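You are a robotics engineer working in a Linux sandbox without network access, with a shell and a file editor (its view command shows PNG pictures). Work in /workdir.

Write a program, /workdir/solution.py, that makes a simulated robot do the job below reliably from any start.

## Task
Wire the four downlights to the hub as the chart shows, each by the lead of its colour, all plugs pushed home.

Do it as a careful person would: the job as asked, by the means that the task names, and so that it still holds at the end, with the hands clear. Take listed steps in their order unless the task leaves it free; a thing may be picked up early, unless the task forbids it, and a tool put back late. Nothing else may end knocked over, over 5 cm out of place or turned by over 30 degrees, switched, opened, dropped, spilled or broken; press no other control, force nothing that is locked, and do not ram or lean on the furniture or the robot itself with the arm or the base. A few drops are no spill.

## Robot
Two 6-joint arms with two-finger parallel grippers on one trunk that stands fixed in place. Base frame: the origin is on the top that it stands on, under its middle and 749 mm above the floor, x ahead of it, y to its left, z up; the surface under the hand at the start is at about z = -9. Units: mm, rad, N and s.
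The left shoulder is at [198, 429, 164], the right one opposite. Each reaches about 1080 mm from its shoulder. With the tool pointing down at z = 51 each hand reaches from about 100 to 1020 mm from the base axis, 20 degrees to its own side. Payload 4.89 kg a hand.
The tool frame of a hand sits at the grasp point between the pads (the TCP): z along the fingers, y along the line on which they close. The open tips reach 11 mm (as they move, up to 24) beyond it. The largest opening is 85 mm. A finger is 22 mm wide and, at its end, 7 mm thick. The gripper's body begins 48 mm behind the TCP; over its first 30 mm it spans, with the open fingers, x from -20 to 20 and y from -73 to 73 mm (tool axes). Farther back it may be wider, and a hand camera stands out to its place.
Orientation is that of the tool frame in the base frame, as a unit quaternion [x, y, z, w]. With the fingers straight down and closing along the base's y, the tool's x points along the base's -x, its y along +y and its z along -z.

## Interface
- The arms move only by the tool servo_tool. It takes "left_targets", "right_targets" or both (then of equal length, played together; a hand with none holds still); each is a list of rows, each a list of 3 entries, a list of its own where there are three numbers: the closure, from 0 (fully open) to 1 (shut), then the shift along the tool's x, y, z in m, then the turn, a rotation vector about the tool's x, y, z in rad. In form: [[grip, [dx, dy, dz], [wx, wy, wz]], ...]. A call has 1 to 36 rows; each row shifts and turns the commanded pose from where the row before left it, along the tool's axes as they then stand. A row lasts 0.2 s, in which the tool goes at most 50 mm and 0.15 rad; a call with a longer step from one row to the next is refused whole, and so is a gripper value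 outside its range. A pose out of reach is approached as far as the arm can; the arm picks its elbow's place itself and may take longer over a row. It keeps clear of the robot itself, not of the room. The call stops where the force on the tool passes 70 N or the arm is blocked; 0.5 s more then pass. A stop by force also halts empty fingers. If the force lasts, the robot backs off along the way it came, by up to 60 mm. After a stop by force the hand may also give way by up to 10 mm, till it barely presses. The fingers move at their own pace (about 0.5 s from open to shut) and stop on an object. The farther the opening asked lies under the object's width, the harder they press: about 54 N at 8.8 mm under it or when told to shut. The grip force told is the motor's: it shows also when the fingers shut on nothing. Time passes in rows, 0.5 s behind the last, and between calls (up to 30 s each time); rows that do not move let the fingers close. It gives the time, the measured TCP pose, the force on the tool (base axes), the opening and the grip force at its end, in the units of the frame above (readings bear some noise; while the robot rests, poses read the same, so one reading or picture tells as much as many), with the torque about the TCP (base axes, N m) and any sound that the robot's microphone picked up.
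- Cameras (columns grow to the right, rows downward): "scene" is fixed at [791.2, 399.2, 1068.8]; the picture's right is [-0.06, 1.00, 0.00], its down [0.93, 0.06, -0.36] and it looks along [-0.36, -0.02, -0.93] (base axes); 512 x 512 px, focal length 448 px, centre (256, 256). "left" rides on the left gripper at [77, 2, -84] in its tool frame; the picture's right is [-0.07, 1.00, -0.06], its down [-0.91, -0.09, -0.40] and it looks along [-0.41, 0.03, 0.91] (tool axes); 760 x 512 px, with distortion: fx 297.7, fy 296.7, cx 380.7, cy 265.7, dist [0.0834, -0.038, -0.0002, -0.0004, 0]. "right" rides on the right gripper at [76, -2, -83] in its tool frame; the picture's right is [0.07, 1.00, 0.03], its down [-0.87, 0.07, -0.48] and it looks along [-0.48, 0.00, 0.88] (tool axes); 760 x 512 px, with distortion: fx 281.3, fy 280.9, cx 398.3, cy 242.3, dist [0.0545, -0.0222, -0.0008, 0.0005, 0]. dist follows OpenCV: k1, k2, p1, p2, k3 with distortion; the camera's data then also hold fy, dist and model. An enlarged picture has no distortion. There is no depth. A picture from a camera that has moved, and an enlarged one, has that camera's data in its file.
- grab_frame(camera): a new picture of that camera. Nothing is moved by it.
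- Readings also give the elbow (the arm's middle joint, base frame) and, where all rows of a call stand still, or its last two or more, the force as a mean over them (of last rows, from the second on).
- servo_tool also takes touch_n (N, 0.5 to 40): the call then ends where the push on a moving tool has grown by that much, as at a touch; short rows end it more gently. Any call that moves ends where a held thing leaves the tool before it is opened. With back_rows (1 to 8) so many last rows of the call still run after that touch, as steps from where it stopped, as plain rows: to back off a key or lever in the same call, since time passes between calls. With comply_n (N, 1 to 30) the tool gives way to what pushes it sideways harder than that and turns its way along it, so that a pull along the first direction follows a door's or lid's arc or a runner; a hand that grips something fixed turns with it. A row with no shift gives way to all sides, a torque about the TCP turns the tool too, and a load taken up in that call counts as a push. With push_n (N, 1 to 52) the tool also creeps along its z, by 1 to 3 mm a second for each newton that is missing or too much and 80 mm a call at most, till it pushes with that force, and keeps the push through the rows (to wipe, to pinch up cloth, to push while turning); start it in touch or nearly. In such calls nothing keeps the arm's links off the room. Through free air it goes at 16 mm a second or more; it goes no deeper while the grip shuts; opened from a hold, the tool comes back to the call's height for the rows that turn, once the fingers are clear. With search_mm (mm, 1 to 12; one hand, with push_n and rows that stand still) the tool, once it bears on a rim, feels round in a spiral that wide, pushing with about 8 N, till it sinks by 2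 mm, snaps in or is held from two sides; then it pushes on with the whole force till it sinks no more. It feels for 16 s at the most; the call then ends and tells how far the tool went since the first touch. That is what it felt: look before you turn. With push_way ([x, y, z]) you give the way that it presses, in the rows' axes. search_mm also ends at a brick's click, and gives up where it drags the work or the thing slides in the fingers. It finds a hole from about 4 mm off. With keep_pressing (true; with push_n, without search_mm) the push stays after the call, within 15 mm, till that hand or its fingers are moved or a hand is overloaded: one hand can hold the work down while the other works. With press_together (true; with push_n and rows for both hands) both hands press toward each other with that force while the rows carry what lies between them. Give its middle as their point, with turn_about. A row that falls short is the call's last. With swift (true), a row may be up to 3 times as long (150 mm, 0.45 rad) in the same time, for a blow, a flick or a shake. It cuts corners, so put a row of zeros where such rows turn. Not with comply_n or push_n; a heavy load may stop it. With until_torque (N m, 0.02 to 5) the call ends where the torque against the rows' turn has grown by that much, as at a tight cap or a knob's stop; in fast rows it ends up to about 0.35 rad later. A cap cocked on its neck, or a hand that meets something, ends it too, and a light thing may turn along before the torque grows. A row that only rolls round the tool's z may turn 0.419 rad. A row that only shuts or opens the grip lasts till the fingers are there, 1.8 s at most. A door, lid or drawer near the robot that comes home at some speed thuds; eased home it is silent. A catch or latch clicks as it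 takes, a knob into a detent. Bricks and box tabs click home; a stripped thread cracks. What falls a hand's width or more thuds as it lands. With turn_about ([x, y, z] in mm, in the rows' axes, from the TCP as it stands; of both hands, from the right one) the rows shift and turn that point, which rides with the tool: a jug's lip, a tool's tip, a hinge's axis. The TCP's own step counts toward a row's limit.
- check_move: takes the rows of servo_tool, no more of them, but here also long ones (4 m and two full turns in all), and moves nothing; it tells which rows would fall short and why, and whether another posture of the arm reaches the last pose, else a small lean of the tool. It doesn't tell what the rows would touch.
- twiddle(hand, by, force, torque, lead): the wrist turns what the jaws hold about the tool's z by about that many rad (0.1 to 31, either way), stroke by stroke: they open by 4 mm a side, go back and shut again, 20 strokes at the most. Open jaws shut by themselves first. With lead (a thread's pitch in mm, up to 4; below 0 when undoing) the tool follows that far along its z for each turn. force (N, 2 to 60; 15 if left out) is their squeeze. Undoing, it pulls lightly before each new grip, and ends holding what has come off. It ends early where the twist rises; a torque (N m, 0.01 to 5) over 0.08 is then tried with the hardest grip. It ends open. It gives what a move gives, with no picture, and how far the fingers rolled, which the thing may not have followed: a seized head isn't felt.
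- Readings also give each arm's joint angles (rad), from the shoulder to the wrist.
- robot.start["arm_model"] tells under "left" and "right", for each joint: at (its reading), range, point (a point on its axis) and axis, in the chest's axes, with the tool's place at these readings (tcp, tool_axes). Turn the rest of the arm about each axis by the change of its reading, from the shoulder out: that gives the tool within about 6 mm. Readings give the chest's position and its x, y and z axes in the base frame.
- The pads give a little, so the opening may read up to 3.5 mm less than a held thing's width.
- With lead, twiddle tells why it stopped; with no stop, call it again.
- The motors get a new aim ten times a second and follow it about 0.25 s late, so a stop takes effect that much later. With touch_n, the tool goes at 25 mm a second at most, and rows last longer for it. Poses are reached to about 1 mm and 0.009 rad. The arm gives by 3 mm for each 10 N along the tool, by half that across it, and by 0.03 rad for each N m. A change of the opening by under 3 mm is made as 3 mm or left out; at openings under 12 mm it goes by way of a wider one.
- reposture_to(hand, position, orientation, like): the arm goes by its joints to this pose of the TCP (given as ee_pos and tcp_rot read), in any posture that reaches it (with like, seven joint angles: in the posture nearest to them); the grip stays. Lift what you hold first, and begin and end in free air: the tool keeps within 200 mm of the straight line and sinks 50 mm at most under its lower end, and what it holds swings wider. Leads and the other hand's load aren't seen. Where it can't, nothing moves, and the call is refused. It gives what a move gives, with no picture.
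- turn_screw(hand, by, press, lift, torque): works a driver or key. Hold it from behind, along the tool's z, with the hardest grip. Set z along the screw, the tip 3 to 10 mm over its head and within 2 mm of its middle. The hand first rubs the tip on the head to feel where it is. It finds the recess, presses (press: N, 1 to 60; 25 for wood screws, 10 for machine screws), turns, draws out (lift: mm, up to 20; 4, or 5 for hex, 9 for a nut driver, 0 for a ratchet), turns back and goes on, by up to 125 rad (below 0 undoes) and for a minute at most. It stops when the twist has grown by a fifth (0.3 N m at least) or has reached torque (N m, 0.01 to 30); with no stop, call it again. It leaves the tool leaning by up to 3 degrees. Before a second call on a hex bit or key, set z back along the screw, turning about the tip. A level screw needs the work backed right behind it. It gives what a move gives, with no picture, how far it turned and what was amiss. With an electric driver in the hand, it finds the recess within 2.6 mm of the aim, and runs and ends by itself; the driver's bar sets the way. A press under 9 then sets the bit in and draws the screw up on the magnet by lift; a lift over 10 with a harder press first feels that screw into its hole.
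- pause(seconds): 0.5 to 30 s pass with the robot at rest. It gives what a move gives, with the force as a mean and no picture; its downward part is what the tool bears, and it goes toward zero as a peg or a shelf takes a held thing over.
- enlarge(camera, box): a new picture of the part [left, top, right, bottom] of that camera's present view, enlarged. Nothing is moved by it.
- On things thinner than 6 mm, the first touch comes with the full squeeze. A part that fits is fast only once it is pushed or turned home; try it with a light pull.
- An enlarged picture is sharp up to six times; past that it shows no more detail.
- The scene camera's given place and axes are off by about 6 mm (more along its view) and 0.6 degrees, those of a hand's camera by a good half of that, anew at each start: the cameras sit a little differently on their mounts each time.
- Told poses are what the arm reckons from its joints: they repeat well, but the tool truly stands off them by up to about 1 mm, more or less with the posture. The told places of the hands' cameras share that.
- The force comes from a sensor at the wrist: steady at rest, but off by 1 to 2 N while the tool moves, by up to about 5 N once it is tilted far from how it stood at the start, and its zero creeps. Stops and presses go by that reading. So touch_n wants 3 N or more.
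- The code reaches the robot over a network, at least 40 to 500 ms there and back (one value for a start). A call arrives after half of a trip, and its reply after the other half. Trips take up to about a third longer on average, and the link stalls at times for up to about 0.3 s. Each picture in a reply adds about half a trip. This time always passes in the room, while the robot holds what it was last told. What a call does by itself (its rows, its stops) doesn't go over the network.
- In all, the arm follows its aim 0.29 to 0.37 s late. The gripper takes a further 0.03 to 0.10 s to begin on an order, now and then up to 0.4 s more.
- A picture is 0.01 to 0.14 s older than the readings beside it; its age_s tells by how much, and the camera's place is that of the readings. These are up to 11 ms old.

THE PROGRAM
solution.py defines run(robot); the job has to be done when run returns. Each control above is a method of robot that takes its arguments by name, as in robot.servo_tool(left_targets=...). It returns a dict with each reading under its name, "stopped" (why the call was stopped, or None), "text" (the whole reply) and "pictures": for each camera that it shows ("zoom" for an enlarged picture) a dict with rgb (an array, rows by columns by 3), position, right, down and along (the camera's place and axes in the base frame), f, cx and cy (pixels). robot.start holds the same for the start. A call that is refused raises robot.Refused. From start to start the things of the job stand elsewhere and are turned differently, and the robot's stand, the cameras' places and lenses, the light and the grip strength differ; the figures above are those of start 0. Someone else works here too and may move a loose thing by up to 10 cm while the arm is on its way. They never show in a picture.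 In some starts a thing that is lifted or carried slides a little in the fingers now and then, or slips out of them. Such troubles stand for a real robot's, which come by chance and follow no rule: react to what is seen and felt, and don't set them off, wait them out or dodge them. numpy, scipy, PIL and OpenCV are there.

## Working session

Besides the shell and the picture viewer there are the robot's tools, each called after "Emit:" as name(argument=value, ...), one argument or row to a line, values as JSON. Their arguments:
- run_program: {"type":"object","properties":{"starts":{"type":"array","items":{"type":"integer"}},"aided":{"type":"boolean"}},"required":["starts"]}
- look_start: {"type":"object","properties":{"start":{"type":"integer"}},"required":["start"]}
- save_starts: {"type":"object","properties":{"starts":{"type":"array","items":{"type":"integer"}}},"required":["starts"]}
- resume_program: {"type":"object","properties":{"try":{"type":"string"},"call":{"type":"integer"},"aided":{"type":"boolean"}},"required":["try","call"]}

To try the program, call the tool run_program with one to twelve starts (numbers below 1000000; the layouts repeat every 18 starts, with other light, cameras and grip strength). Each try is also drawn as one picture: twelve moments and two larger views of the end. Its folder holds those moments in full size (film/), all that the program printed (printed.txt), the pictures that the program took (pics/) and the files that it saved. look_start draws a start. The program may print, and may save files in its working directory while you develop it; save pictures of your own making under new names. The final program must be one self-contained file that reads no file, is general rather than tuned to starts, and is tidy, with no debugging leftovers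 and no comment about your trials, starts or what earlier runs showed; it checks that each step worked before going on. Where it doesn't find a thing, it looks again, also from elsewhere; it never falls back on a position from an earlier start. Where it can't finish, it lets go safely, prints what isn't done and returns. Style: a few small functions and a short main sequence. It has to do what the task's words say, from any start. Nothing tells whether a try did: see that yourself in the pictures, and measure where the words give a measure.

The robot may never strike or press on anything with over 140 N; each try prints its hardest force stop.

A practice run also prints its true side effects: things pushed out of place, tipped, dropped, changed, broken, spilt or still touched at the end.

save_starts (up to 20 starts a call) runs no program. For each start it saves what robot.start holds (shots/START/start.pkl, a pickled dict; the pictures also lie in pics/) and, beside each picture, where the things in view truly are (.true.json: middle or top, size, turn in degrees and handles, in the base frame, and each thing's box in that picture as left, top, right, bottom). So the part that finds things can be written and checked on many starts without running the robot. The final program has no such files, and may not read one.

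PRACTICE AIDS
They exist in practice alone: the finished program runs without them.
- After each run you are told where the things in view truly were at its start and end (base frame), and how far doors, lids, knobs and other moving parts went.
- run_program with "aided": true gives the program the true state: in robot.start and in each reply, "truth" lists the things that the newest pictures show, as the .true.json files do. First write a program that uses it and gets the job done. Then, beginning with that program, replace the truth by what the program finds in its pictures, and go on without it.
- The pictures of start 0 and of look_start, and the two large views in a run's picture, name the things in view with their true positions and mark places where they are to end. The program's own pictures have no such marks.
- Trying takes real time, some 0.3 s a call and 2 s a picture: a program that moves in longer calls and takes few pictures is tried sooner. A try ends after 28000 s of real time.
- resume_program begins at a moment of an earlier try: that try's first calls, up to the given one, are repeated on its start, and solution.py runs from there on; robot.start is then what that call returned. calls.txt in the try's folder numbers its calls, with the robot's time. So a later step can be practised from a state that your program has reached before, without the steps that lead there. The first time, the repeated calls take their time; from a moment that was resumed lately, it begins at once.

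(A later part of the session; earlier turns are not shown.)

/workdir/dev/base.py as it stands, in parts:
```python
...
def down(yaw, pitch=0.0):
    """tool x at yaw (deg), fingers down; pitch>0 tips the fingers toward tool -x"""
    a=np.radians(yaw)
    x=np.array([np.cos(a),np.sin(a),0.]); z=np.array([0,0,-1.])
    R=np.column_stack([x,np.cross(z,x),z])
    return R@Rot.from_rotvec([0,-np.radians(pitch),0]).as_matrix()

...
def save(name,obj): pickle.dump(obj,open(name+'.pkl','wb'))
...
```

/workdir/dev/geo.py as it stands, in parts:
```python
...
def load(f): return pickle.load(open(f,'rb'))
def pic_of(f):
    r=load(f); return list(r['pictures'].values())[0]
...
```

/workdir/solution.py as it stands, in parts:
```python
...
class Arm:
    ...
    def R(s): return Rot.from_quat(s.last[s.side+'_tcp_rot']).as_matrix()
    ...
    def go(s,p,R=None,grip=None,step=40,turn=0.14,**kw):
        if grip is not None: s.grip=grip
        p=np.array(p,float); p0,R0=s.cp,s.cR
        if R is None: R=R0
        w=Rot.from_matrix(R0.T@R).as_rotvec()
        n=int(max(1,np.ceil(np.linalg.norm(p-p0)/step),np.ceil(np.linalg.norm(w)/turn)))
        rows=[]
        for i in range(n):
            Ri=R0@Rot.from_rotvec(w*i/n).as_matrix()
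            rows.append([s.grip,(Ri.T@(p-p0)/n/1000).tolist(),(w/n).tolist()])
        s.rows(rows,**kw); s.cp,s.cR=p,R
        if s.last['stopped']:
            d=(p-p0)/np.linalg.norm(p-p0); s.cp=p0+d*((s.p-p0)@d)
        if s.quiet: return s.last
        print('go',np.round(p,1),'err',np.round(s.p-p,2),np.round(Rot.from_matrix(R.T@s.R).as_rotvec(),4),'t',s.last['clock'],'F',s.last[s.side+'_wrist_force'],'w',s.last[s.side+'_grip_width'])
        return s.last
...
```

Emit:
run_program(
  starts=[2,9,19],
  aided=true,
)

```text
start 2: the program ran to its end; ended at 42 s after 48 calls; force stops 0; side effects: none; picture: runs/007_start2/film.png
truly, at the start (base frame, mm): blue lead middle [581.0, 293.0, 10.0]; blue plug middle [682.0, 130.0, 11.0], turned -63.0 degrees; blue plug middle [498.0, 452.0, 11.0], turned -68.0 degrees; yellow lead middle [612.0, 384.0, 9.0]; yellow plug middle [752.0, 251.0, 11.0], turned -34.0 degrees; yellow plug middle [492.0, 535.0, 11.0], turned -63.0 degrees; red lead middle [609.0, 347.0, 8.0]; red plug middle [736.0, 209.0, 11.0], turned -18.0 degrees; red plug middle [487.0, 496.0, 11.0], turned -35.0 degrees; green lead middle [521.0, 296.0, 8.0]; green plug middle [669.0, 178.0, 11.0], turned -60.0 degrees; green plug middle [413.0, 438.0, 11.0], turned -113.0 degrees; wiring chart middle [296.0, 67.0, 120.0], turned 137.0 degrees; downlight board middle [524.0, 282.0, 26.0], turned 132.0 degrees
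truly, at the end (base frame, mm): blue lead middle [581.0, 293.0, 10.0]; blue plug middle [682.0, 130.0, 11.0], turned -63.0 degrees; blue plug middle [498.0, 452.0, 11.0], turned -68.0 degrees; yellow lead middle [612.0, 384.0, 9.0]; yellow plug middle [752.0, 251.0, 11.0], turned -34.0 degrees; yellow plug middle [492.0, 535.0, 11.0], turned -63.0 degrees; red lead middle [609.0, 347.0, 8.0]; red plug middle [736.0, 209.0, 11.0], turned -18.0 degrees; red plug middle [487.0, 496.0, 11.0], turned -35.0 degrees; green lead middle [521.0, 296.0, 8.0]; green plug middle [669.0, 178.0, 11.0], turned -60.0 degrees; green plug middle [413.0, 438.0, 11.0], turned -113.0 degrees; downlight board middle [524.0, 282.0, 26.0], turned 132.0 degrees; wiring chart middle [296.0, 67.0, 120.0], turned 137.0 degrees
go [386.7  37.7 380. ] err [ 0.  -0.4 -0.4] [0. 0. 0.] t 1.2 F [0.0, 0.0, -0.8] w 85.1
go [ 702.2 -171.7  380. ] err [ 0.39  0.01 -0.6 ] [-0.     0.002  0.   ] t 4.0 F [-0.2, -0.7, -0.1] w 85.1
go [402.9 480.6 350. ] err [-0.2  0.1  0. ] [0. 0. 0.] t 5.0 F [0.2, 0.2, -0.4] w 85.1
go [412.1 303.9 340.9] err [ 0.07 -0.43  0.11] [ 0.001  -0.0026 -0.0017] t 7.2 F [0.3, 0.7, 0.0] w 85.1
go [507.1 266.8 220.9] err [-0.03 -0.31  0.21] [-0.0033  0.003  -0.0016] t 10.7 F [-0.2, -0.1, 0.0] w 85.1
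go [385.  402.5 120.9] err [ 0.33 -0.49 -0.29] [0.0004 0.0044 0.001 ] t 13.3 F [0.1, -0.2, 0.1] w 85.1
go [629.3 131.1 120.9] err [-0.1  -0.44  0.11] [ 0.0007 -0.0019  0.001 ] t 16.5 F [-0.5, 0.7, -0.4] w 85.1
go [545.3 176.8 220.9] err [ 0.04 -0.14 -0.19] [ 0.0002  0.0045 -0.0035] t 19.5 F [0.2, 0.1, -0.3] w 85.1
rim 30 ['every row is in reach', 'every row is in reach', 'every row is in reach']
rim 45 ['every row is in reach', 'every row is in reach', 'every row is in reach']
rim 60 ['every row is in reach', 'every row is in reach', 'every row is in reach']
corner 30 ['every row is in reach', 'every row is in reach', 'every row is in reach']
corner 45 ['every row is in reach', 'every row is in reach', 'every row is in reach']
corner 60 ['every row is in reach', 'every row is in reach', 'every row is in reach']
go [566.4 320.2 152.2] err [ 0.    0.02 -0.03] [-0.0007  0.0019 -0.0016] t 25.3 F [0.1, 0.1, 0.1] w 25.5
go [660.8 236.3 101. ] err [ 0.78  0.26 -0.5 ] [-0.0016  0.0023 -0.0013] t 29.2 F [-0.1, 0.8, -0.1] w 25.5
go [736. 209. 101.] err [ 0.4 -0.1 -0.1] [-0.002   0.0003 -0.0013] t 31.0 F [-0.3, 0.8, -0.3] w 25.5
go [566.4 320.2 152.2] err [0.6  0.12 0.07] [-0.0004 -0.0044  0.001 ] t 35.3 F [0.4, 0.1, -0.2] w 25.5
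go [423.3 358.7 101. ] err [ 0.65 -0.07 -0.1 ] [-0.0015  0.0013  0.0009] t 39.3 F [0.6, 0.0, 0.3] w 25.5
go [413. 438. 101.] err [ 0.7  0.1 -0.9] [-0.0013 -0.0015  0.0009] t 41.1 F [-0.2, -0.4, 0.0] w 25.5

start 9: the program ran to its end; ended at 40 s after 48 calls; force stops 0; side effects: none; picture: runs/007_start9/film.png
truly, at the start (base frame, mm): blue lead middle [548.0, 365.0, 11.0]; blue plug middle [680.0, 223.0, 13.0], turned -54.0 degrees; blue plug middle [405.0, 496.0, 13.0], turned -34.0 degrees; yellow lead middle [558.0, 433.0, 11.0]; yellow plug middle [665.0, 273.0, 13.0], turned -150.0 degrees; yellow plug middle [429.0, 576.0, 13.0], turned -40.0 degrees; red lead middle [575.0, 430.0, 13.0]; red plug middle [700.0, 298.0, 13.0], turned -5.0 degrees; red plug middle [436.0, 521.0, 13.0], turned -180.0 degrees; green lead middle [479.0, 336.0, 11.0]; green plug middle [600.0, 213.0, 13.0], turned -79.0 degrees; green plug middle [317.0, 437.0, 13.0], turned -42.0 degrees; wiring chart middle [251.0, 64.0, 122.0], turned 149.0 degrees; downlight board middle [472.0, 319.0, 29.0], turned 136.0 degrees
truly, at the end (base frame, mm): blue lead middle [548.0, 365.0, 11.0]; blue plug middle [680.0, 223.0, 13.0], turned -54.0 degrees; blue plug middle [405.0, 496.0, 13.0], turned -34.0 degrees; yellow lead middle [558.0, 433.0, 11.0]; yellow plug middle [665.0, 273.0, 13.0], turned -150.0 degrees; yellow plug middle [429.0, 576.0, 13.0], turned -40.0 degrees; red lead middle [575.0, 430.0, 13.0]; red plug middle [700.0, 298.0, 13.0], turned -5.0 degrees; red plug middle [436.0, 521.0, 13.0], turned -180.0 degrees; green lead middle [479.0, 336.0, 11.0]; green plug middle [600.0, 213.0, 13.0], turned -79.0 degrees; green plug middle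 [317.0, 437.0, 13.0], turned -42.0 degrees; downlight board middle [472.0, 319.0, 29.0], turned 136.0 degrees; wiring chart middle [251.0, 64.0, 122.0], turned 149.0 degrees
go [382.5  66.6 380. ] err [-0.1  0.5  0.1] [-0.002  0.     0.   ] t 1.4 F [-0.1, -0.1, -0.5] w 85.1
go [ 681.4 -121.2  380. ] err [ 0.57  0.38 -0.6 ] [-0.002  0.002 -0.002] t 3.9 F [-0.3, 0.5, 0.4] w 85.1
go [309.  780.7 350. ] err [-0.3 -0.2  0.2] [0. 0. 0.] t 4.9 F [-0.5, 0.3, 0.3] w 85.1
go [358.9 333.1 343.9] err [-0.87  0.32  0.21] [ 0.0015  0.0037 -0.0017] t 8.1 F [-0.7, 0.3, 0.0] w 85.1
go [456.2 302.7 223.9] err [0.47 0.43 0.01] [ 0.0016 -0.0037  0.0017] t 11.4 F [-0.6, 0.1, 0.8] w 85.1
go [324.9 429.5 123.9] err [ 0.29 -0.6   0.01] [ 0.006  -0.004   0.0036] t 13.8 F [-0.5, 0.0, 0.6] w 85.1
go [587.6 175.9 123.9] err [0.24 1.15 0.61] [ 0.0016 -0.0037  0.0036] t 17.6 F [-0.9, 0.2, 0.2] w 85.1
go [500.5 215.6 223.9] err [0.56 0.32 0.11] [ 0.0045 -0.     -0.0018] t 21.4 F [0.0, 0.0, 0.3] w 85.1
rim 30 ['every row is in reach', 'every row is in reach', 'every row is in reach']
rim 45 ['every row is in reach', 'every row is in reach', 'every row is in reach']
rim 60 ['every row is in reach', 'every row is in reach', 'every row is in reach']
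corner 30 ['every row is in reach', 'every row is in reach', 'every row is in reach']
corner 45 ['every row is in reach', 'every row is in reach', 'every row is in reach']
corner 60 ['every row is in reach', 'every row is in reach', 'every row is in reach']
go [511.6 360.  155.2] err [ 0.27  0.56 -0.63] [-0.0018 -0.0008 -0.0009] t 26.1 F [-0.2, -0.4, 0.7] w 25.3
go [631.4 339.2 103. ] err [ 1.    0.14 -0.3 ] [-0.0025 -0.0014 -0.    ] t 29.4 F [-0.6, 0.9, 0.1] w 25.3
go [700. 298. 103.] err [ 0.2  0.9 -0.5] [-0.0011 -0.0039 -0.    ] t 30.9 F [-0.7, 0.8, 0.4] w 25.3
go [511.6 360.  155.2] err [ 0.07  0.86 -0.53] [ 0.0026 -0.0011  0.0017] t 34.5 F [-0.2, 0.2, 0.3] w 25.3
go [371.8 378.7 103. ] err [-0.03  0.56 -1.1 ] [-0.0026 -0.001  -0.0012] t 37.7 F [-0.2, 0.6, 0.4] w 25.3
go [317. 437. 103.] err [ 0.4  0.2 -0.9] [-0.0034 -0.0029 -0.003 ] t 39.4 F [0.1, -0.3, 0.2] w 25.3

start 19: the program ran to its end; ended at 36 s after 48 calls; force stops 0; side effects: none; picture: runs/007_start19/film.png
truly, at the start (base frame, mm): blue lead middle [550.0, 335.0, 8.0]; blue plug middle [671.0, 195.0, 11.0], turned -26.0 degrees; blue plug middle [411.0, 446.0, 11.0], turned 20.0 degrees; yellow lead middle [548.0, 354.0, 11.0]; yellow plug middle [692.0, 281.0, 11.0], turned 26.0 degrees; yellow plug middle [465.0, 513.0, 11.0], turned 108.0 degrees; red lead middle [557.0, 349.0, 8.0]; red plug middle [697.0, 254.0, 11.0], turned 68.0 degrees; red plug middle [429.0, 485.0, 11.0], turned -29.0 degrees; green lead middle [481.0, 348.0, 8.0]; green plug middle [564.0, 195.0, 11.0], turned -105.0 degrees; green plug middle [314.0, 412.0, 11.0], turned 38.0 degrees; wiring chart middle [272.0, 10.0, 120.0], turned 130.0 degrees; downlight board middle [467.0, 290.0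, 26.0], turned 134.0 degrees
truly, at the end (base frame, mm): blue lead middle [550.0, 335.0, 8.0]; blue plug middle [671.0, 195.0, 11.0], turned -26.0 degrees; blue plug middle [411.0, 446.0, 11.0], turned 20.0 degrees; yellow lead middle [548.0, 354.0, 11.0]; yellow plug middle [692.0, 281.0, 11.0], turned 26.0 degrees; yellow plug middle [465.0, 513.0, 11.0], turned 108.0 degrees; red lead middle [557.0, 349.0, 8.0]; red plug middle [697.0, 254.0, 11.0], turned 68.0 degrees; red plug middle [429.0, 485.0, 11.0], turned -29.0 degrees; green lead middle [481.0, 348.0, 8.0]; green plug middle [564.0, 195.0, 11.0], turned -105.0 degrees; green plug middle [314.0, 412.0, 11.0], turned 38.0 degrees; downlight board middle [467.0, 290.0, 26.0], turned 134.0 degrees; wiring chart middle [272.0, 10.0, 120.0], turned 130.0 degrees
go [466.9  86.5 380. ] err [-0.2 -0.2 -0.2] [ 0.    -0.002  0.   ] t 1.1 F [-0.1, -0.4, -0.3] w 85.0
go [ 662.  -159.7  380. ] err [-0.11 -0.71  0.1 ] [-0.002  0.002  0.   ] t 3.4 F [-1.2, 0.4, -0.2] w 85.0
go [312.3 785.4 350. ] err [ 0.6 -0.4  0.1] [-0.002  0.     0.   ] t 4.3 F [0.1, 0.0, -0.2] w 85.0
go [353.5 308.4 341. ] err [-0.4   0.07 -0.77] [-0.0008 -0.0018 -0.0017] t 7.5 F [-0.6, 0.2, 0.2] w 85.0
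go [450.3 273.8 221. ] err [ 0.93  0.26 -1.07] [-0.0019 -0.0007 -0.0027] t 10.8 F [-0.4, -0.8, 0.2] w 85.0
go [322.7 405.9 121. ] err [ 0.26  0.3  -1.07] [ 0.0045 -0.0004 -0.0009] t 13.1 F [1.3, -0.2, 0.7] w 85.0
go [577.8 141.8 121. ] err [ 0.41  0.42 -0.97] [-0.0019 -0.0007 -0.0009] t 16.1 F [-0.5, 0.0, 1.0] w 85.0
go [492.3 184.7 221. ] err [ 0.3   0.5  -0.87] [ 0.0038  0.0071 -0.0009] t 18.9 F [0.1, -0.9, -0.4] w 85.0
rim 30 ['every row is in reach', 'every row is in reach', 'every row is in reach']
rim 45 ['every row is in reach', 'every row is in reach', 'every row is in reach']
rim 60 ['every row is in reach', 'every row is in reach', 'every row is in reach']
corner 30 ['every row is in reach', 'every row is in reach', 'every row is in reach']
corner 45 ['every row is in reach', 'every row is in reach', 'every row is in reach']
corner 60 ['every row is in reach', 'every row is in reach', 'every row is in reach']
go [508.3 329.9 153.1] err [ 0.53  0.55 -1.22] [-0.0004 -0.0045 -0.0035] t 23.4 F [0.0, -0.2, 0.3] w 25.7
go [617.3 247.4 101. ] err [ 0.32  0.74 -1.4 ] [ 0.0059 -0.001  -0.0033] t 27.1 F [-0.2, -0.9, 0.6] w 25.7
go [697. 254. 101.] err [ 0.8  0.8 -1.9] [ 0.0036 -0.0027 -0.0013] t 28.5 F [-0.4, -0.5, 0.6] w 25.7
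go [508.3 329.9 153.1] err [ 0.43  0.45 -0.52] [ 0.0045 -0.0004  0.0017] t 32.5 F [0.2, -0.2, 0.2] w 25.7
go [392.8 398.3 101. ] err [-0.12  0.51 -0.7 ] [-0.004   0.0003  0.0001] t 34.7 F [-0.1, -0.6, 0.2] w 25.7
go [314. 412. 101.] err [ 0.7  0.1 -0.9] [-0.0025 -0.0058  0.0001] t 36.1 F [0.1, -0.1, 0.2] w 25.7
```

```bash
cd /workdir; ls runs; D=$(ls -d runs/* | tail -1); grep -v '^go' $D/printed.txt | cut -c1-600
```

```text
003_start0
004_start0
005_start0
006_start0
007_start19
007_start2
007_start9
rim 30 ['every row is in reach', 'every row is in reach', 'every row is in reach']
rim 45 ['every row is in reach', 'every row is in reach', 'every row is in reach']
rim 60 ['every row is in reach', 'every row is in reach', 'every row is in reach']
corner 30 ['every row is in reach', 'every row is in reach', 'every row is in reach']
corner 45 ['every row is in reach', 'every row is in reach', 'every row is in reach']
corner 60 ['every row is in reach', 'every row is in reach', 'every row is in reach']
```

```bash
cd /workdir; cat > dev/mk.py <<'EOF'
import sys
from geo import *
out=sys.argv[1]; cols=int(sys.argv[2]); w=int(sys.argv[3]); fs=sys.argv[4:]
ims=[Image.fromarray(pic_of(f)['rgb']) for f in fs]
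h=int(w*512/760)
M=Image.new('RGB',(w*cols,h*((len(ims)+cols-1)//cols)))
for k,i in enumerate(ims): i.thumbnail((w,h),Image.LANCZOS); M.paste(i,((k%cols)*w,(k//cols)*h))
M.save(out)
EOF
export PYTHONPATH=dev:$PYTHONPATH; python3 dev/mk.py v/m.png 3 500 $(for k in v0 v1 v3 red1 green0; do for s in 2 9 19; do echo runs/007_start$s/$k.pkl; done; done)
```

```text
(no output)
```

View /workdir/v/m.png

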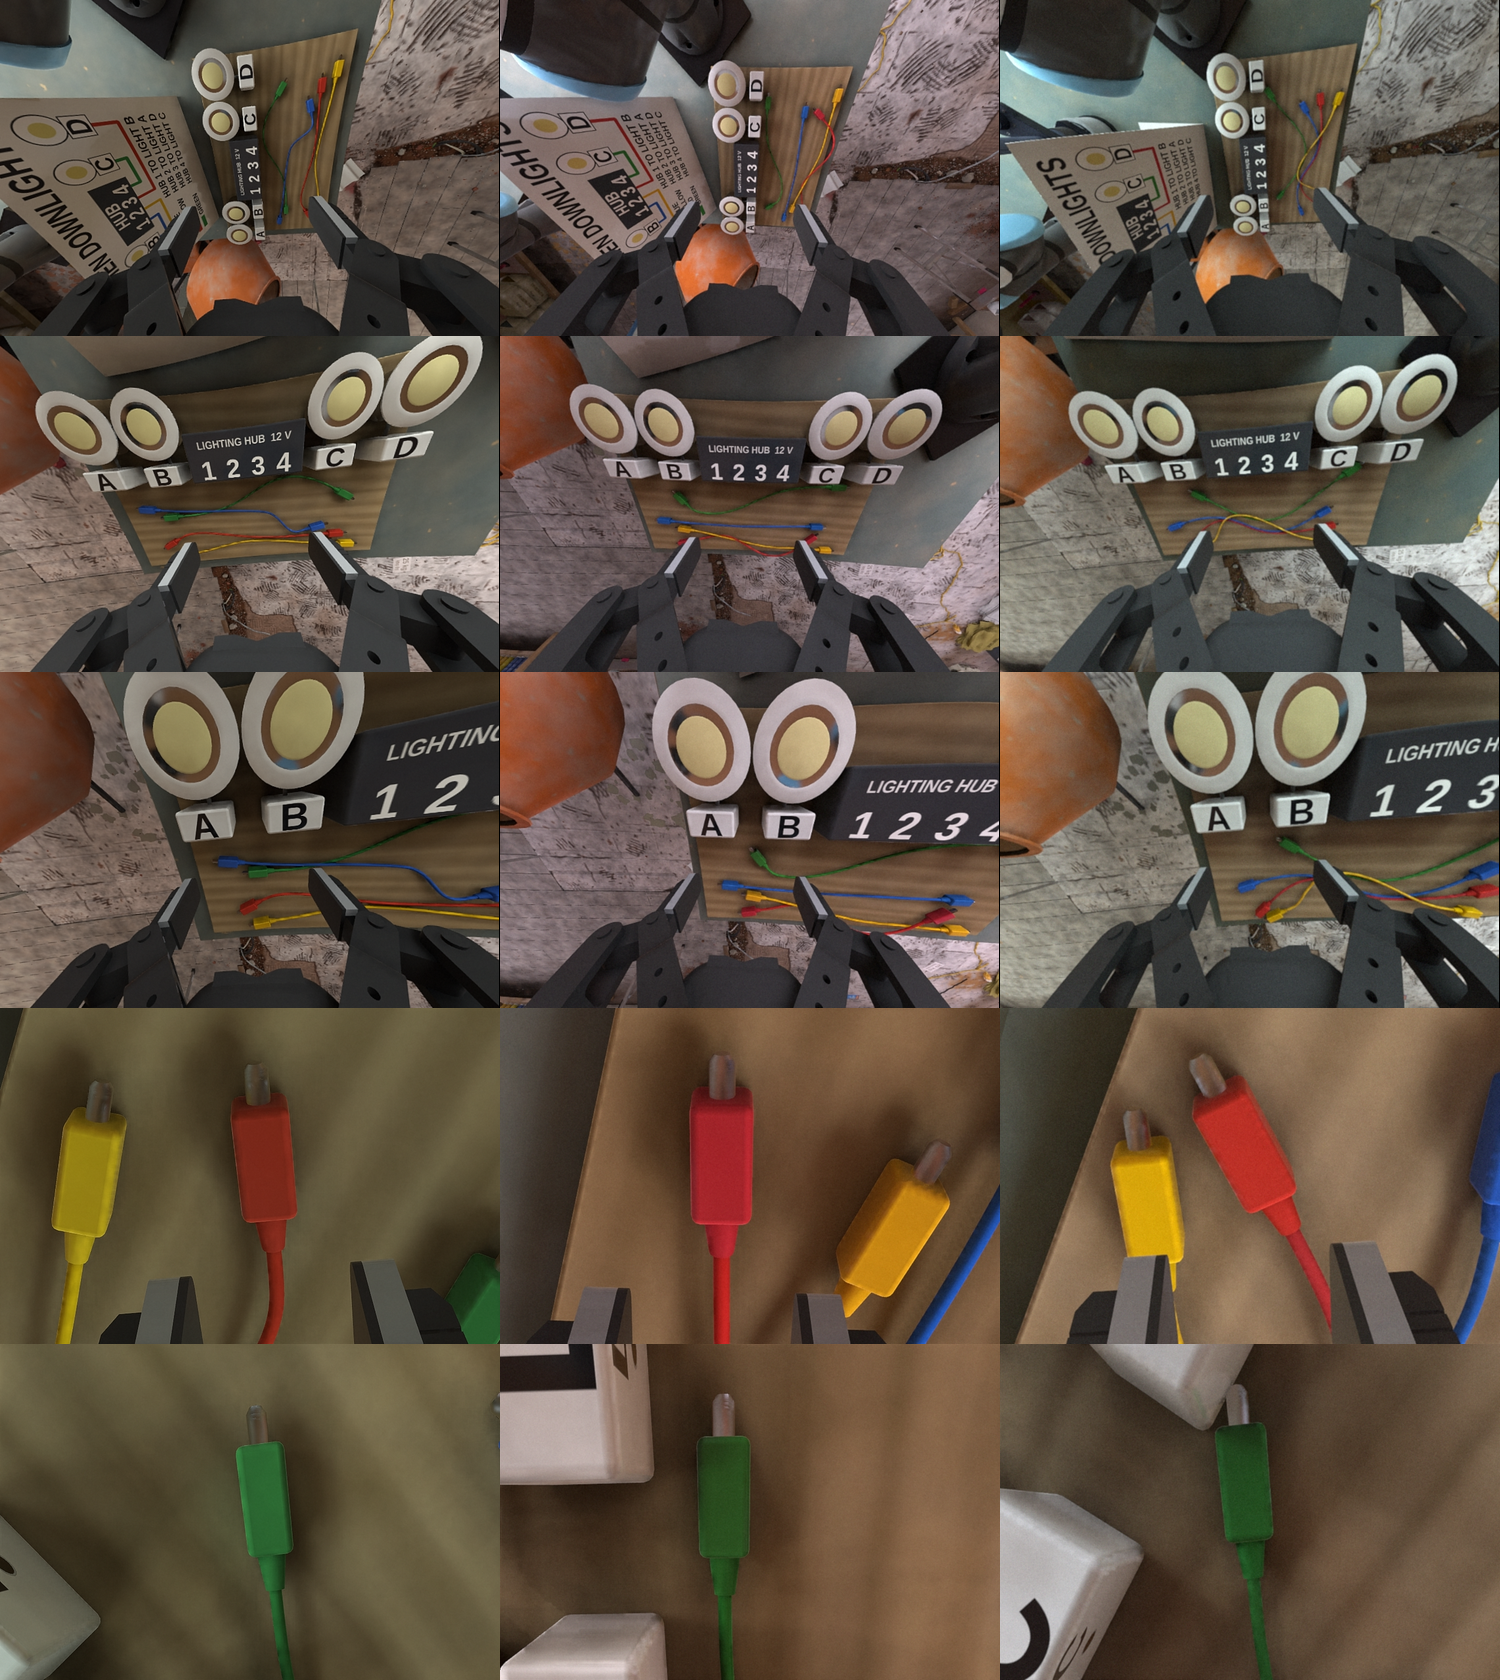

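```bash
cd /workdir; mkdir -p src; cat > src/a_head.py <<'EOF'
"""Wire four downlights to their hub as the chart shows.

The right hand holds the board down; the left hand looks, picks each plug and
pushes it home. Lengths are in mm, angles in degrees unless said otherwise.
"""
import itertools
from dataclasses import dataclass

import cv2
import numpy as np
from scipy import ndimage
from scipy.optimize import least_squares
from scipy.spatial.transform import Rotation

UP = np.array([0.0, 0.0, 1.0])
COLOURS = ("blue", "yellow", "red", "green")

# The board's build at scale 1, from the middle of its top face:
# x towards its front, y along the row from light A to light D, z up.
BOARD_HALF = (153.5, 237.5)
SOCKET_Y = {"A": -200, "B": -120, "1": -54, "2": -18, "3": 18, "4": 54, "C": 120, "D": 200}
FACE_X, SOCKET_Z, HUB_TOP = -38.0, 26.0, 48.0
LAMPS = np.array([[-116.0, SOCKET_Y[name], 50.0] for name in "ABCD"])
LENS_R, BEZEL_R, RIM_R = 19.0, 25.0, 37.5
# Hub and connector boxes as (back x, from y, to y).
HUB = (-102, -80, 80)
BOXES = [(-64, y - 23, y + 23) for y in LAMPS[:, 1]]

# A plug at scale 1, from the middle of its body, x towards the barrel.
BODY_HALF, BODY_SIDE, BARREL, CABLE_R = 13.0, 6.0, 9.0, 2.1

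FINGERTIP = 24.0    # how far the nearly shut fingers reach beyond the TCP


class Failed(Exception):
    """A step did not work out."""
EOF
cat > src/b_view.py <<'EOF'


# ---------------------------------------------------------------- geometry

def turn(yaw, pitch=0.0, roll=0.0):
    """Axes turned by yaw, then nose down by pitch, then rolled."""
    return Rotation.from_euler("ZYX", [yaw, pitch, roll], degrees=True).as_matrix()


def tool_axes(pose):
    """Tool axes of a pose [x, y, z, yaw, pitch, roll]; upright means fingers down."""
    return turn(*pose[3:]) * [1, -1, -1]


def wrap(angle):
    return (angle + 180) % 360 - 180


def heading(vector):
    return np.degrees(np.arctan2(vector[1], vector[0]))


def grid(xs, ys, zs):
    return np.stack(np.meshgrid(xs, ys, zs, indexing="ij"), -1).astype(float)


@dataclass
class Frame:
    """Place, turn and scale of a thing."""
    origin: np.ndarray
    yaw: float
    scale: float = 1.0
    pitch: float = 0.0
    roll: float = 0.0

    @property
    def axes(self):
        return turn(self.yaw, self.pitch, self.roll)

    def world(self, points):
        return self.origin + self.scale * np.asarray(points, float) @ self.axes.T

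    def local(self, points):
        return (points - self.origin) @ self.axes / self.scale


class View:
    """An undistorted picture; mount_error is the camera's shift (mm) and turn (rad)."""

    def __init__(self, picture, mount_error=np.zeros(6), white=np.ones(3)):
        self.picture = picture
        told = np.column_stack([picture[k] for k in ("right", "down", "along")])
        self.position = picture["position"] + told @ mount_error[:3]
        self.axes = told @ Rotation.from_rotvec(mount_error[3:]).as_matrix()
        self.f = picture["f"]
        self.centre = np.array([picture["cx"], picture["cy"]]) - 0.5
        self.white = white

    @cached_property
    def rgb(self):
        return (self.picture["rgb"] / self.white).astype(np.float32)

    @cached_property
    def colours(self):
        """How much each pixel has each of COLOURS, from 0 to 1."""
        r, g, b = cv2.split(cv2.GaussianBlur(self.rgb, (0, 0), 0.7))
        top = np.maximum(np.maximum(r, g), b) + 8
        vivid = np.dstack([b - (r + g) / 2, np.minimum(r, 1.2 * g) - 1.3 * b,
                           r - np.maximum(g, b), g - np.maximum(r, b)]) / top[..., None]
        return np.clip(0.5 + (vivid - np.float32([0.36, 0.52, 0.5, 0.24])) / 0.2, 0, 1)

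    def project(self, points):
        ahead = (np.asarray(points, float) - self.position) @ self.axes
        return self.centre + self.f * ahead[..., :2] / np.maximum(ahead[..., 2:], 1.0)

    def sample(self, image, points):
        """The image at a 2-D array of world points; 0 outside the picture."""
        return cv2.remap(image, self.project(points).astype(np.float32), None, cv2.INTER_LINEAR)

    def slide(self, points, z):
        """The points moved along their lines of sight to height z."""
        rays = points - self.position
        return self.position + rays * (z - self.position[2]) / rays[..., 2:]


def peaks(score, window, least):
    """Indices of the local maxima above least, best first."""
    found = np.argwhere((score == ndimage.maximum_filter(score, window)) & (score > least))
    return found[np.argsort(-score[tuple(found.T)])]


# ---------------------------------------------------------------- the board

def paint_lamp(radius):
    """Rough colours of a lamp at these distances from its middle."""
    shades = np.float32([[210, 200, 130], [90, 80, 70], [210, 210, 210], [80, 70, 60]])
    return shades[np.searchsorted([LENS_R, BEZEL_R, RIM_R], radius)]


def board_likeness(view, board):
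    """Correlation of the picture with the row of lamps, boxes and hub at this place."""
    points = grid(np.arange(-160, -30, 2), np.arange(-244, 245, 2), LAMPS[0, 2])[:, :, 0]
    model = paint_lamp(np.linalg.norm(points[:, :, None] - LAMPS, axis=-1).min(-1))
    x, y = points[..., 0], points[..., 1]
    for (back, left, right), shade in [(HUB, 50)] + [(box, 180) for box in BOXES]:
        model[(x > back) & (x < FACE_X) & (y > left) & (y < right)] = shade
    seen = view.sample(view.rgb, board.world(points))
    return cv2.matchTemplate(seen, model, cv2.TM_CCOEFF_NORMED).item()


def spot_board(view, top=5.0):
    """The board's rough place from pairs of lamp-like spots, or None."""
    points = grid(np.arange(-100, 1100, 2), np.arange(-700, 1000, 2), top + LAMPS[0, 2])[:, :, 0]
    seen = view.sample(view.rgb, points)
    radius = np.hypot(*np.mgrid[-44:45:2, -44:45:2])
    score = np.max([cv2.matchTemplate(seen, cv2.blur(paint_lamp(radius / s), (2, 2)), cv2.TM_CCOEFF_NORMED)
                    for s in (0.92, 1.0, 1.08, 1.16, 1.24)], axis=0)
    spots = [points[i + 22, j + 22] for i, j in peaks(score, 15, 0.4)[:8]]
    boards = []
    for (p, q), (a, b) in itertools.product(itertools.permutations(spots, 2), itertools.combinations(LAMPS, 2)):
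        board = Frame(p, heading(q - p) - 90, np.linalg.norm(q - p) / np.linalg.norm(b - a))
        if 0.85 < board.scale < 1.3:
            boards.append(Frame(board.world(-a), board.yaw, board.scale))
    best = max(boards, key=lambda board: board_likeness(view, board), default=None)
    return best if best and board_likeness(view, best) > 0.5 else None


def lens_centre(view, guess, scale):
    """The middle of the lamp's lens near guess (at guess's height), or None."""
    span = np.arange(-64, 65.0)
    points = guess + scale * grid(span, span, 0)[:, :, 0]
    model = paint_lamp(np.hypot(*np.mgrid[-28:29, -28:29]))
    score = cv2.matchTemplate(view.sample(view.rgb, points), model, cv2.TM_CCOEFF_NORMED)
    i, j = np.unravel_index(score.argmax(), score.shape)
    centre = points[i + 28, j + 28]
    angles = np.radians(np.arange(0, 360, 4))
    spokes = np.column_stack([np.cos(angles), np.sin(angles), 0 * angles])
    radii = scale * (LENS_R + np.arange(-3.5, 3.5, 0.1))
    profile = view.sample(view.rgb, centre + spokes[:, None] * radii[:, None])
    change = np.linalg.norm(ndimage.gaussian_filter1d(profile, 5, axis=1, order=1), axis=-1)
    edge = spokes[:, :2] * radii[change.argmax(1), None]
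    fit = least_squares(lambda c: np.linalg.norm(edge - c[:2], axis=1) - c[2],
                        [0, 0, scale * LENS_R], loss="cauchy", f_scale=0.2)
    if score.max() < 0.35 or np.mean(np.abs(fit.fun) < 0.5) < 0.7:
        return None
    return centre + [*fit.x[:2], 0]


def see_lamps(view, board):
    """The lamps found near where board puts them, as {index: pixel}."""
    centres = [lens_centre(view, lamp, board.scale) for lamp in board.world(LAMPS)]
    return {i: view.project(c) for i, c in enumerate(centres) if c is not None}


def adjust(board, sightings, hub_top):
    """Board and camera mount error that fit the lamp sightings and the felt hub top."""
    def unpack(x):
        return Frame(np.array([x[0], x[1], hub_top - HUB_TOP * x[3]]), x[2], x[3]), x[4:]

    def misses(x):
        frame, error = unpack(x)
        out = [0.5 * error / [4, 4, 4, 0.007, 0.007, 0.007]]
        for picture, lamps in sightings:
            view = View(picture, error)
            for i, pixel in lamps.items():
                lamp = frame.world(LAMPS[i])
                out.append((view.project(lamp) - pixel) * ((lamp - view.position) @ view.axes[:, 2]) / view.f)
        return np.concatenate(out)

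    start = [*board.origin[:2], board.yaw, board.scale, *np.zeros(6)]
    fit = least_squares(misses, start, loss="soft_l1", x_scale="jac")
    log("adjust", fit.x, np.std(fit.fun), np.abs(fit.fun).max())  # DEV
    return unpack(fit.x)
EOF
sed -i 's/^from dataclasses import dataclass/from dataclasses import dataclass\nfrom functools import cached_property/' src/a_head.py
cat > dev/lib.py <<'EOF'
import glob, numpy as np
np.set_printoptions(precision=3,suppress=True,linewidth=200)
def log(*a): print(*a)
for f in sorted(glob.glob('/workdir/src/*.py')): exec(compile(open(f).read(),f,'exec'))
from geo import load, pic_of, pngpic, json, Image
def undist(p):
    if 'dist' not in p: return p
    K=np.array([[p['f'],0,p['cx']-.5],[0,p['fy'],p['cy']-.5],[0,0,1]]); K2=K.copy(); K2[1,1]=p['f']
    q=dict(p); q['rgb']=cv2.undistort(p['rgb'],K,np.array(p['dist']),None,K2); del q['dist']; return q
def true_board(things):
    b=[t for t in things if t['name']=='downlight board'][0]; s=b['size'][0]/475
    return Frame(np.array([*b['centre'][:2],b['foot_top_z'][0]+11.3*s]),b['yaw']-90,s)
EOF
cat > dev/t1.py <<'EOF'
from lib import *
import time,os
for d in sorted(os.listdir('shots'),key=int):
    st=load(f'shots/{d}/start.pkl'); T=true_board(json.load(open(f'shots/{d}/pics/000_scene.true.json'))['things'])
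    t=time.time(); v=View(st['pictures']['scene']); b=spot_board(v)
    print(d,None if b is None else (np.round(b.origin-T.origin).tolist(),round(wrap(b.yaw-T.yaw),1).item(),round(b.scale/T.scale,3).item(),round(board_likeness(v,b),2)),round(time.time()-t,1),end=' | ')
print()
for s in (2,9,19):
    st=load(f'shots/{s}/start.pkl'); b=spot_board(View(st['pictures']['scene'])); T=true_board(load(f'runs/007_start{s}/v0.pkl')['truth'])
    S=[]
    for k in range(5):
        p=undist(pic_of(f'runs/007_start{s}/v{k}.pkl')); S.append((p,see_lamps(View(p),b))); print(list(S[-1][1]),end=' ')
    print(T); adjust(b,S,T.origin[2]+48*T.scale); adjust(b,S[:4],T.origin[2]+48*T.scale);adjust(b,[S[0],S[1],S[4]],T.origin[2]+48*T.scale)
EOF
export PYTHONPATH=dev:$PYTHONPATH; python3 dev/t1.py
```

```text
0 ([-1.0, -2.0, 2.0], -0.5, 0.974, 0.7) 0.6 | 1 ([-183.0, -182.0, -6.0], 179.7, 0.994, 0.68) 0.7 | 2 ([-200.0, -152.0, -5.0], 179.9, 0.99, 0.73) 0.7 | 3 ([-162.0, -183.0, -9.0], 179.3, 0.991, 0.71) 0.7 | 4 ([-10.0, 14.0, -3.0], -0.2, 0.984, 0.74) 0.9 | 5 ([-195.0, -153.0, -10.0], -179.7, 0.998, 0.7) 0.8 | 6 ([16.0, 18.0, -7.0], 0.6, 0.984, 0.72) 0.7 | 7 ([2.0, 2.0, 0.0], 0.7, 0.991, 0.7) 0.5 | 8 ([-1.0, 2.0, -11.0], -0.5, 0.995, 0.71) 0.6 | 9 ([2.0, 1.0, -9.0], 0.1, 0.996, 0.69) 0.7 | 10 ([-185.0, -162.0, -13.0], -179.9, 0.991, 0.78) 0.6 | 11 ([4.0, 15.0, -2.0], 0.4, 0.981, 0.72) 0.6 | 12 ([-166.0, -182.0, -4.0], 179.8, 0.994, 0.73) 0.6 | 13 ([-160.0, -197.0, -9.0], 179.7, 1.003, 0.76) 0.6 | 14 ([-199.0, -194.0, -8.0], 179.5, 0.998, 0.74) 0.7 | 15 ([2.0, -2.0, -2.0], 0.5, 0.981, 0.71) 0.6 | 16 ([-8.0, 2.0, -9.0], -0.5, 0.997, 0.68) 0.6 | 17 ([-5.0, 11.0, -16.0], 0.1, 1.015, 0.71) 0.7 | 18 ([-6.0, 5.0, 3.0], 0.3, 0.97, 0.7) 0.6 | 19 ([-9.0, 12.0, -6.0], 0.1, 0.991, 0.63) 0.7 | 20 ([-7.0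, 11.0, -6.0], 0.0, 1.003, 0.72) 0.8 | 21 ([-154.0, -181.0, -10.0], 179.8, 1.0, 0.71) 0.6 | 22 ([-151.0, -166.0, -4.0], -179.9, 0.996, 0.71) 0.7 | 23 ([-200.0, -147.0, -10.0], 179.4, 1.001, 0.71) 0.6 | 1000 ([-186.0, -162.0, -13.0], 179.9, 0.987, 0.77) 0.5 | 2001 ([-6.0, 3.0, -10.0], -0.2, 1.003, 0.72) 0.5 | 30002 ([-190.0, -173.0, -8.0], 179.8, 0.993, 0.75) 0.7 | 55555 ([6.0, 4.0, 0.0], 0.0, 0.991, 0.7) 0.6 | 400003 ([-4.0, 7.0, 0.0], -0.5, 0.988, 0.7) 0.7 | 999999 ([-184.0, -181.0, -9.0], 179.3, 0.997, 0.65) 0.6 | 
[0, 1, 2, 3] [0, 1, 2, 3] [1] [2, 3] [0, 1, 2, 3] Frame(origin=array([524.   , 282.   ,   3.894]), yaw=42.0, scale=1.1410526315789473, pitch=0.0, roll=0.0)
adjust [ 332.371  107.689 -137.816    1.131   -0.829    2.352   -0.574    0.002    0.001    0.004] 0.33403793120174263 0.8983887284790004
adjust [ 332.452  107.389 -137.801    1.131   -1.08     2.41    -0.698    0.002    0.001    0.003] 0.3207261773498782 0.7809198468605273
adjust [ 332.806  108.085 -137.804    1.128   -1.189    2.418    0.184    0.002    0.002    0.004] 0.33116800666544105 0.828532399652003
[1, 2, 3] [0, 1, 2, 3] [2, 3] [0, 1] [0, 1, 3] Frame(origin=array([472.   , 319.   ,   6.894]), yaw=46.0, scale=1.1410526315789473, pitch=0.0, roll=0.0)
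adjust [474.558 320.654  45.879   1.129   5.188   1.976  -0.16    0.004  -0.001  -0.002] 0.36933847936595104 0.9783047355735646
adjust [474.638 320.515  45.869   1.13    5.099   1.915  -0.185   0.004  -0.001  -0.002] 0.35925961505083975 0.8371463952230678
adjust [474.481 320.885  46.083   1.126   3.705   1.898   0.803   0.004   0.003  -0.003] 0.3574250425558595 1.0047330636573086
[0, 1, 2, 3] [0, 1, 2, 3] [2, 3] [0, 1] [0, 1, 2, 3] Frame(origin=array([467.   , 290.   ,   3.965]), yaw=44.0, scale=1.1473684210526316, pitch=0.0, roll=0.0)
adjust [469.08  291.539  43.77    1.135   2.975   4.376   2.269   0.001   0.005  -0.005] 0.37298939034109546 0.8333171066237456
adjust [469.157 291.279  43.775   1.136   2.569   4.149   2.011   0.      0.005  -0.005] 0.3700768216192694 0.9199725709348652
adjust [469.079 291.487  43.678   1.134   3.252   4.419   2.712   0.001   0.004  -0.003] 0.3730613191507049 0.8660891896630738
```

```bash
cd /workdir; sed -i 's/^BOARD_HALF = .*/BOARD_HALF = (155.0, 240.0)/; s/\[\[-116.0, SOCKET_Y/[[-118.5, SOCKET_Y/' src/a_head.py
cat > src/e_arm.py <<'EOF'


# ---------------------------------------------------------------- the arms

class Arm:
    """One arm, driven through poses [x, y, z, yaw, pitch, roll] (see tool_axes)."""

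    def __init__(self, robot, side):
        self.robot, self.side, self.reply = robot, side, robot.start
        self.opening = 85.0
        self.heard = ""
        model = robot.start["arm_model"][side]
        self.base = np.array(model["point"][0])
        self.offset = abs(np.subtract(model["tcp"], self.base) @ model["axis"][1])
        self.pose = np.array([0, 0, 0, 180.0, 0, 0])
        self.pose = self.measured

    def __getitem__(self, name):
        return np.array(self.reply[f"{self.side}_{name}"], float)

    @property
    def measured(self):
        axes = Rotation.from_quat(self["tcp_rot"]).as_matrix() * [1, -1, -1]
        yaw, pitch, roll = Rotation.from_matrix(axes).as_euler("ZYX", degrees=True)
        return np.array([*self["ee_pos"], self.pose[3] + wrap(yaw - self.pose[3]), pitch, roll])

    def within_wrist(self, pose):
        """The pose with its yaw brought into the left wrist's range there."""
        wrist = (pose[:3] - 240 * tool_axes(pose)[:, 2] - self.base)[:2]
        middle = 180 + heading(wrist) + np.degrees(np.arcsin(min(1, self.offset / np.linalg.norm(wrist))))
        return np.array([*pose[:3], middle + np.clip(wrap(pose[3] - middle), -172, 172), *pose[4:]])

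    def move(self, *poses, opening=None, step=45.0, **options):
        """Go through the poses; tells whether the arm got to the end unstopped."""
        self.opening = self.opening if opening is None else opening
        path = [self.pose]
        for pose in poses:
            change = np.asarray(pose, float) - path[-1]
            count = np.ceil(max(1, np.linalg.norm(change[:3]) / step, np.abs(change[3:]).sum() / 8.4))
            path.extend(np.linspace(path[-1], pose, int(count) + 1)[1:])
        return all(self.play(path[i:i + 37], options) for i in range(0, len(path) - 1, 36))

    def play(self, path, options):
        """One servo call along the path."""
        rows = [[1 - self.opening / 85, ((b - a)[:3] @ tool_axes(a) / 1000).tolist(),
                 Rotation.from_matrix(tool_axes(a).T @ tool_axes(b)).as_rotvec().tolist()]
                for a, b in zip(path, path[1:])]
        self.reply = self.robot.servo_tool(**{f"{self.side}_targets": rows}, **options)
        self.heard += str(self.reply.get("heard", ""))
        miss = self.measured - path[-1]
        strayed = np.linalg.norm(miss[:3]) > 2.5 or np.abs(miss[3:]).max() > 1
        if self.reply["stopped"] or set(options) - {"touch_n"}:
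            self.pose = self.measured
        elif np.linalg.norm(self["wrist_force"]) > 4:
            self.pose = path[-1]
        else:
            self.pose = path[-1] + (1 if strayed else 0.3) * miss
        return not self.reply["stopped"]

    def shift(self, vector, **options):
        return self.move(shifted(self.pose, vector), **options)

    def grip(self, opening):
        self.move(self.pose, opening=opening)
        return float(self["grip_width"])


def shifted(pose, vector):
    return pose + np.array([*vector, 0, 0, 0])


class Eye:
    """The camera on an arm's hand."""

    def __init__(self, arm):
        self.arm = arm
        view, axes = View(arm.robot.start["pictures"][arm.side]), tool_axes(arm.measured)
        self.lens = view
        self.place, self.axes = (view.position - arm["ee_pos"]) @ axes, axes.T @ view.axes
        self.tilt = np.degrees(np.arctan2(-self.axes[0, 2], self.axes[2, 2]))
        self.error, self.white = np.zeros(6), np.ones(3)

    def pose_for(self, position, yaw, pitch=0.0):
        """The tool pose that puts the camera at position."""
        pose = np.array([*position, yaw, pitch, 0])
        return self.arm.within_wrist(shifted(pose, -tool_axes(pose) @ self.place))

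    def look(self, points):
        """An enlarged view of the part of the room that holds the points."""
        pose = self.arm.measured
        ahead = ((np.reshape(points, (-1, 3)) - pose[:3]) @ tool_axes(pose) - self.place) @ self.axes
        pixels = self.lens.centre + self.lens.f * ahead[:, :2] / np.maximum(ahead[:, 2:], 1)
        return View(enlarge(self.arm.robot, self.arm.side, pixels), self.error, self.white)


def enlarge(robot, camera, pixels):
    """An enlarged picture of the box round the pixels."""
    size = np.array(robot.start["pictures"][camera]["rgb"].shape[1::-1])
    low = np.clip(pixels.min(0), 0, size - 60)
    high = np.clip(pixels.max(0), low + 60, size)
    return robot.enlarge(camera=camera, box=[int(v) for v in (*low, *high)])["pictures"]["zoom"]
EOF
cat > dev/wrap.py <<'EOF'


# ---- dev logging
import pickle as _pk, time as _time
np.set_printoptions(precision=2,suppress=True,linewidth=250)
_LOG=open('log.txt','w'); _REC=[]; _ST={'clock':0,'truth':None}
def log(*a):
    a=[round(float(x),2) if isinstance(x,(float,np.floating)) else x for x in a]
    print(f"[{len(_REC)} {_ST['clock']}]",*a,file=_LOG,flush=True)
class _Spy:
    def __init__(s,r): s.r=r; s.start=r.start; s.Refused=r.Refused; _pk.dump(r.start,open('start.pkl','wb'))
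    def __getattr__(s,name):
        def call(**kw):
            out=getattr(s.r,name)(**kw)
            _REC.append((name,kw,{k:v for k,v in out.items() if k!='pictures'}))
            if 'clock' in out: _ST['clock']=out['clock']
            if out.get('pictures'):
                _ST['truth']=out.get('truth')
                for p in out['pictures'].values():
                    q=dict(p); q['rgb']=cv2.imencode('.png',p['rgb'])[1]; q['truth']=out.get('truth'); _pk.dump(q,open(f'p{len(_REC):03d}.pkl','wb'))
            extra=[l for l in out['text'].split('\n') if name=='servo_tool' and not l.startswith(('right_','chest','left_','left joints','right joints','clock'))]
            if extra: log('  >',' | '.join(e[:110] for e in extra))
            return out
        return call
_run=run
def run(robot):
    t=_time.process_time()
    try: _run(_Spy(robot))
    finally:
        _pk.dump(_REC,open('rec.pkl','wb')); log('cpu',_time.process_time()-t)
EOF
cat >> dev/lib.py <<'EOF'
def P(run,k):
    q=load(f'/workdir/runs/{run}/p{k:03d}.pkl'); q['rgb']=cv2.imdecode(q['rgb'],1); return q
EOF
cat > dev/e6.py <<'EOF'
def run(robot):
    b=[t for t in robot.start['truth'] if t['name']=='downlight board'][0]; s=b['size'][0]/480
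    B=Frame(np.array([*b['centre'][:2],b['foot_top_z'][0]+11.5*s]),b['yaw']-90,s)
    L=Arm(robot,'left'); R=Arm(robot,'right'); E=Eye(L)
    hold=np.array([*B.world([-120,-232,50]),B.yaw+270,-50,0]); zt=tool_axes(hold)[:,2]; log('zt',zt)
    if zt@B.axes[:,1]<0: hold[4]=50; zt=tool_axes(hold)[:,2]
    hold=shifted(hold,-24*zt+7*UP); log(hold)
    R.move([*R.pose[:2],380,*R.pose[3:]],[*B.world([-120,-330,0])[:2],380,*hold[3:]],shifted(hold,30*UP-100*B.axes[:,1]),opening=0)
    L.move([*L.pose[:2],350,*L.pose[3:]])
    lamps=B.world(grid([-165,-30],[-250,250],[50]))
    for (x,y,z),dy in [((-60,150,350),90),((-70,0,300),180),((-80,160,190),180),((-80,-160,190),180),((-60,-150,300),260)]:
        L.move(E.pose_for(B.world([x,y,z]),B.yaw+dy)); log('cal',L.measured); v=E.look(lamps); log(v.position-L.measured[:3]-tool_axes(L.measured)@E.place)
    for y in (-160,0,140):
        for x,z,p in ((90,110,25),(50,170,0)):
            L.move(E.pose_for(B.world([x,y+(20 if p else -20),z+20]),B.yaw+15,p)); log('front',L.measured); E.look(B.world(grid([-150,-38],[y-80,y+80],[0,50])))
    for name,p in [('hub',[-70,0,48]),('lamp',[-118,120,50]),('box',[-51,120,48]),('board',[5,0,0])]:
        q=np.array([*B.world(p)+FINGERTIP*UP,B.yaw+180,0,0])
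        L.move([*L.pose[:2],120,*L.pose[3:]],[*q[:2],120,*q[3:]],shifted(q,8*UP),opening=0)
        L.shift(-16*UP,touch_n=4,step=2); log(name,L.measured[2]-FINGERTIP,L['wrist_force'])
    L.shift(100*UP)
    R.move(shifted(hold,20*UP)); R.shift(-30*UP,touch_n=4,step=3); log('touch',R.measured-hold,R['wrist_force'])
    R.move(R.pose,R.pose,push_n=35,push_way=(-UP@tool_axes(R.pose)).tolist(),keep_pressing=True); log('press',R.measured-hold,R['wrist_force'])
    for y in (-120,-200):
        q=np.array([*B.world([FACE_X+15,y,SOCKET_Z])+19*UP,B.yaw+180,0,0])
        L.move(shifted(q,80*UP+30*B.axes[:,0]),shifted(q,30*B.axes[:,0]),opening=12); L.move(q,step=10); log('at',y,L.measured-q,L['wrist_force'],R['wrist_force'])
        robot.grab_frame(camera='scene')
        L.move(shifted(q,80*UP+30*B.axes[:,0]))
    q=np.array([*B.world([FACE_X+13,200,SOCKET_Z])+19*UP,B.yaw+180,0,0])
    L.move(shifted(q,80*UP+30*B.axes[:,0]),shifted(q,10*B.axes[:,0]),q)
    for i in range(7):
        L.shift(-2*B.axes[:,0]); log('push D',(L.measured-q)[:3]@B.axes,L['wrist_force']@B.axes,R['wrist_force']@B.axes)
    L.move(shifted(q,30*B.axes[:,0]),shifted(q,80*UP+30*B.axes[:,0])); R.shift(50*UP)
EOF
cat src/*.py dev/e6.py dev/wrap.py > solution.py
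```

```text
(no output)
```

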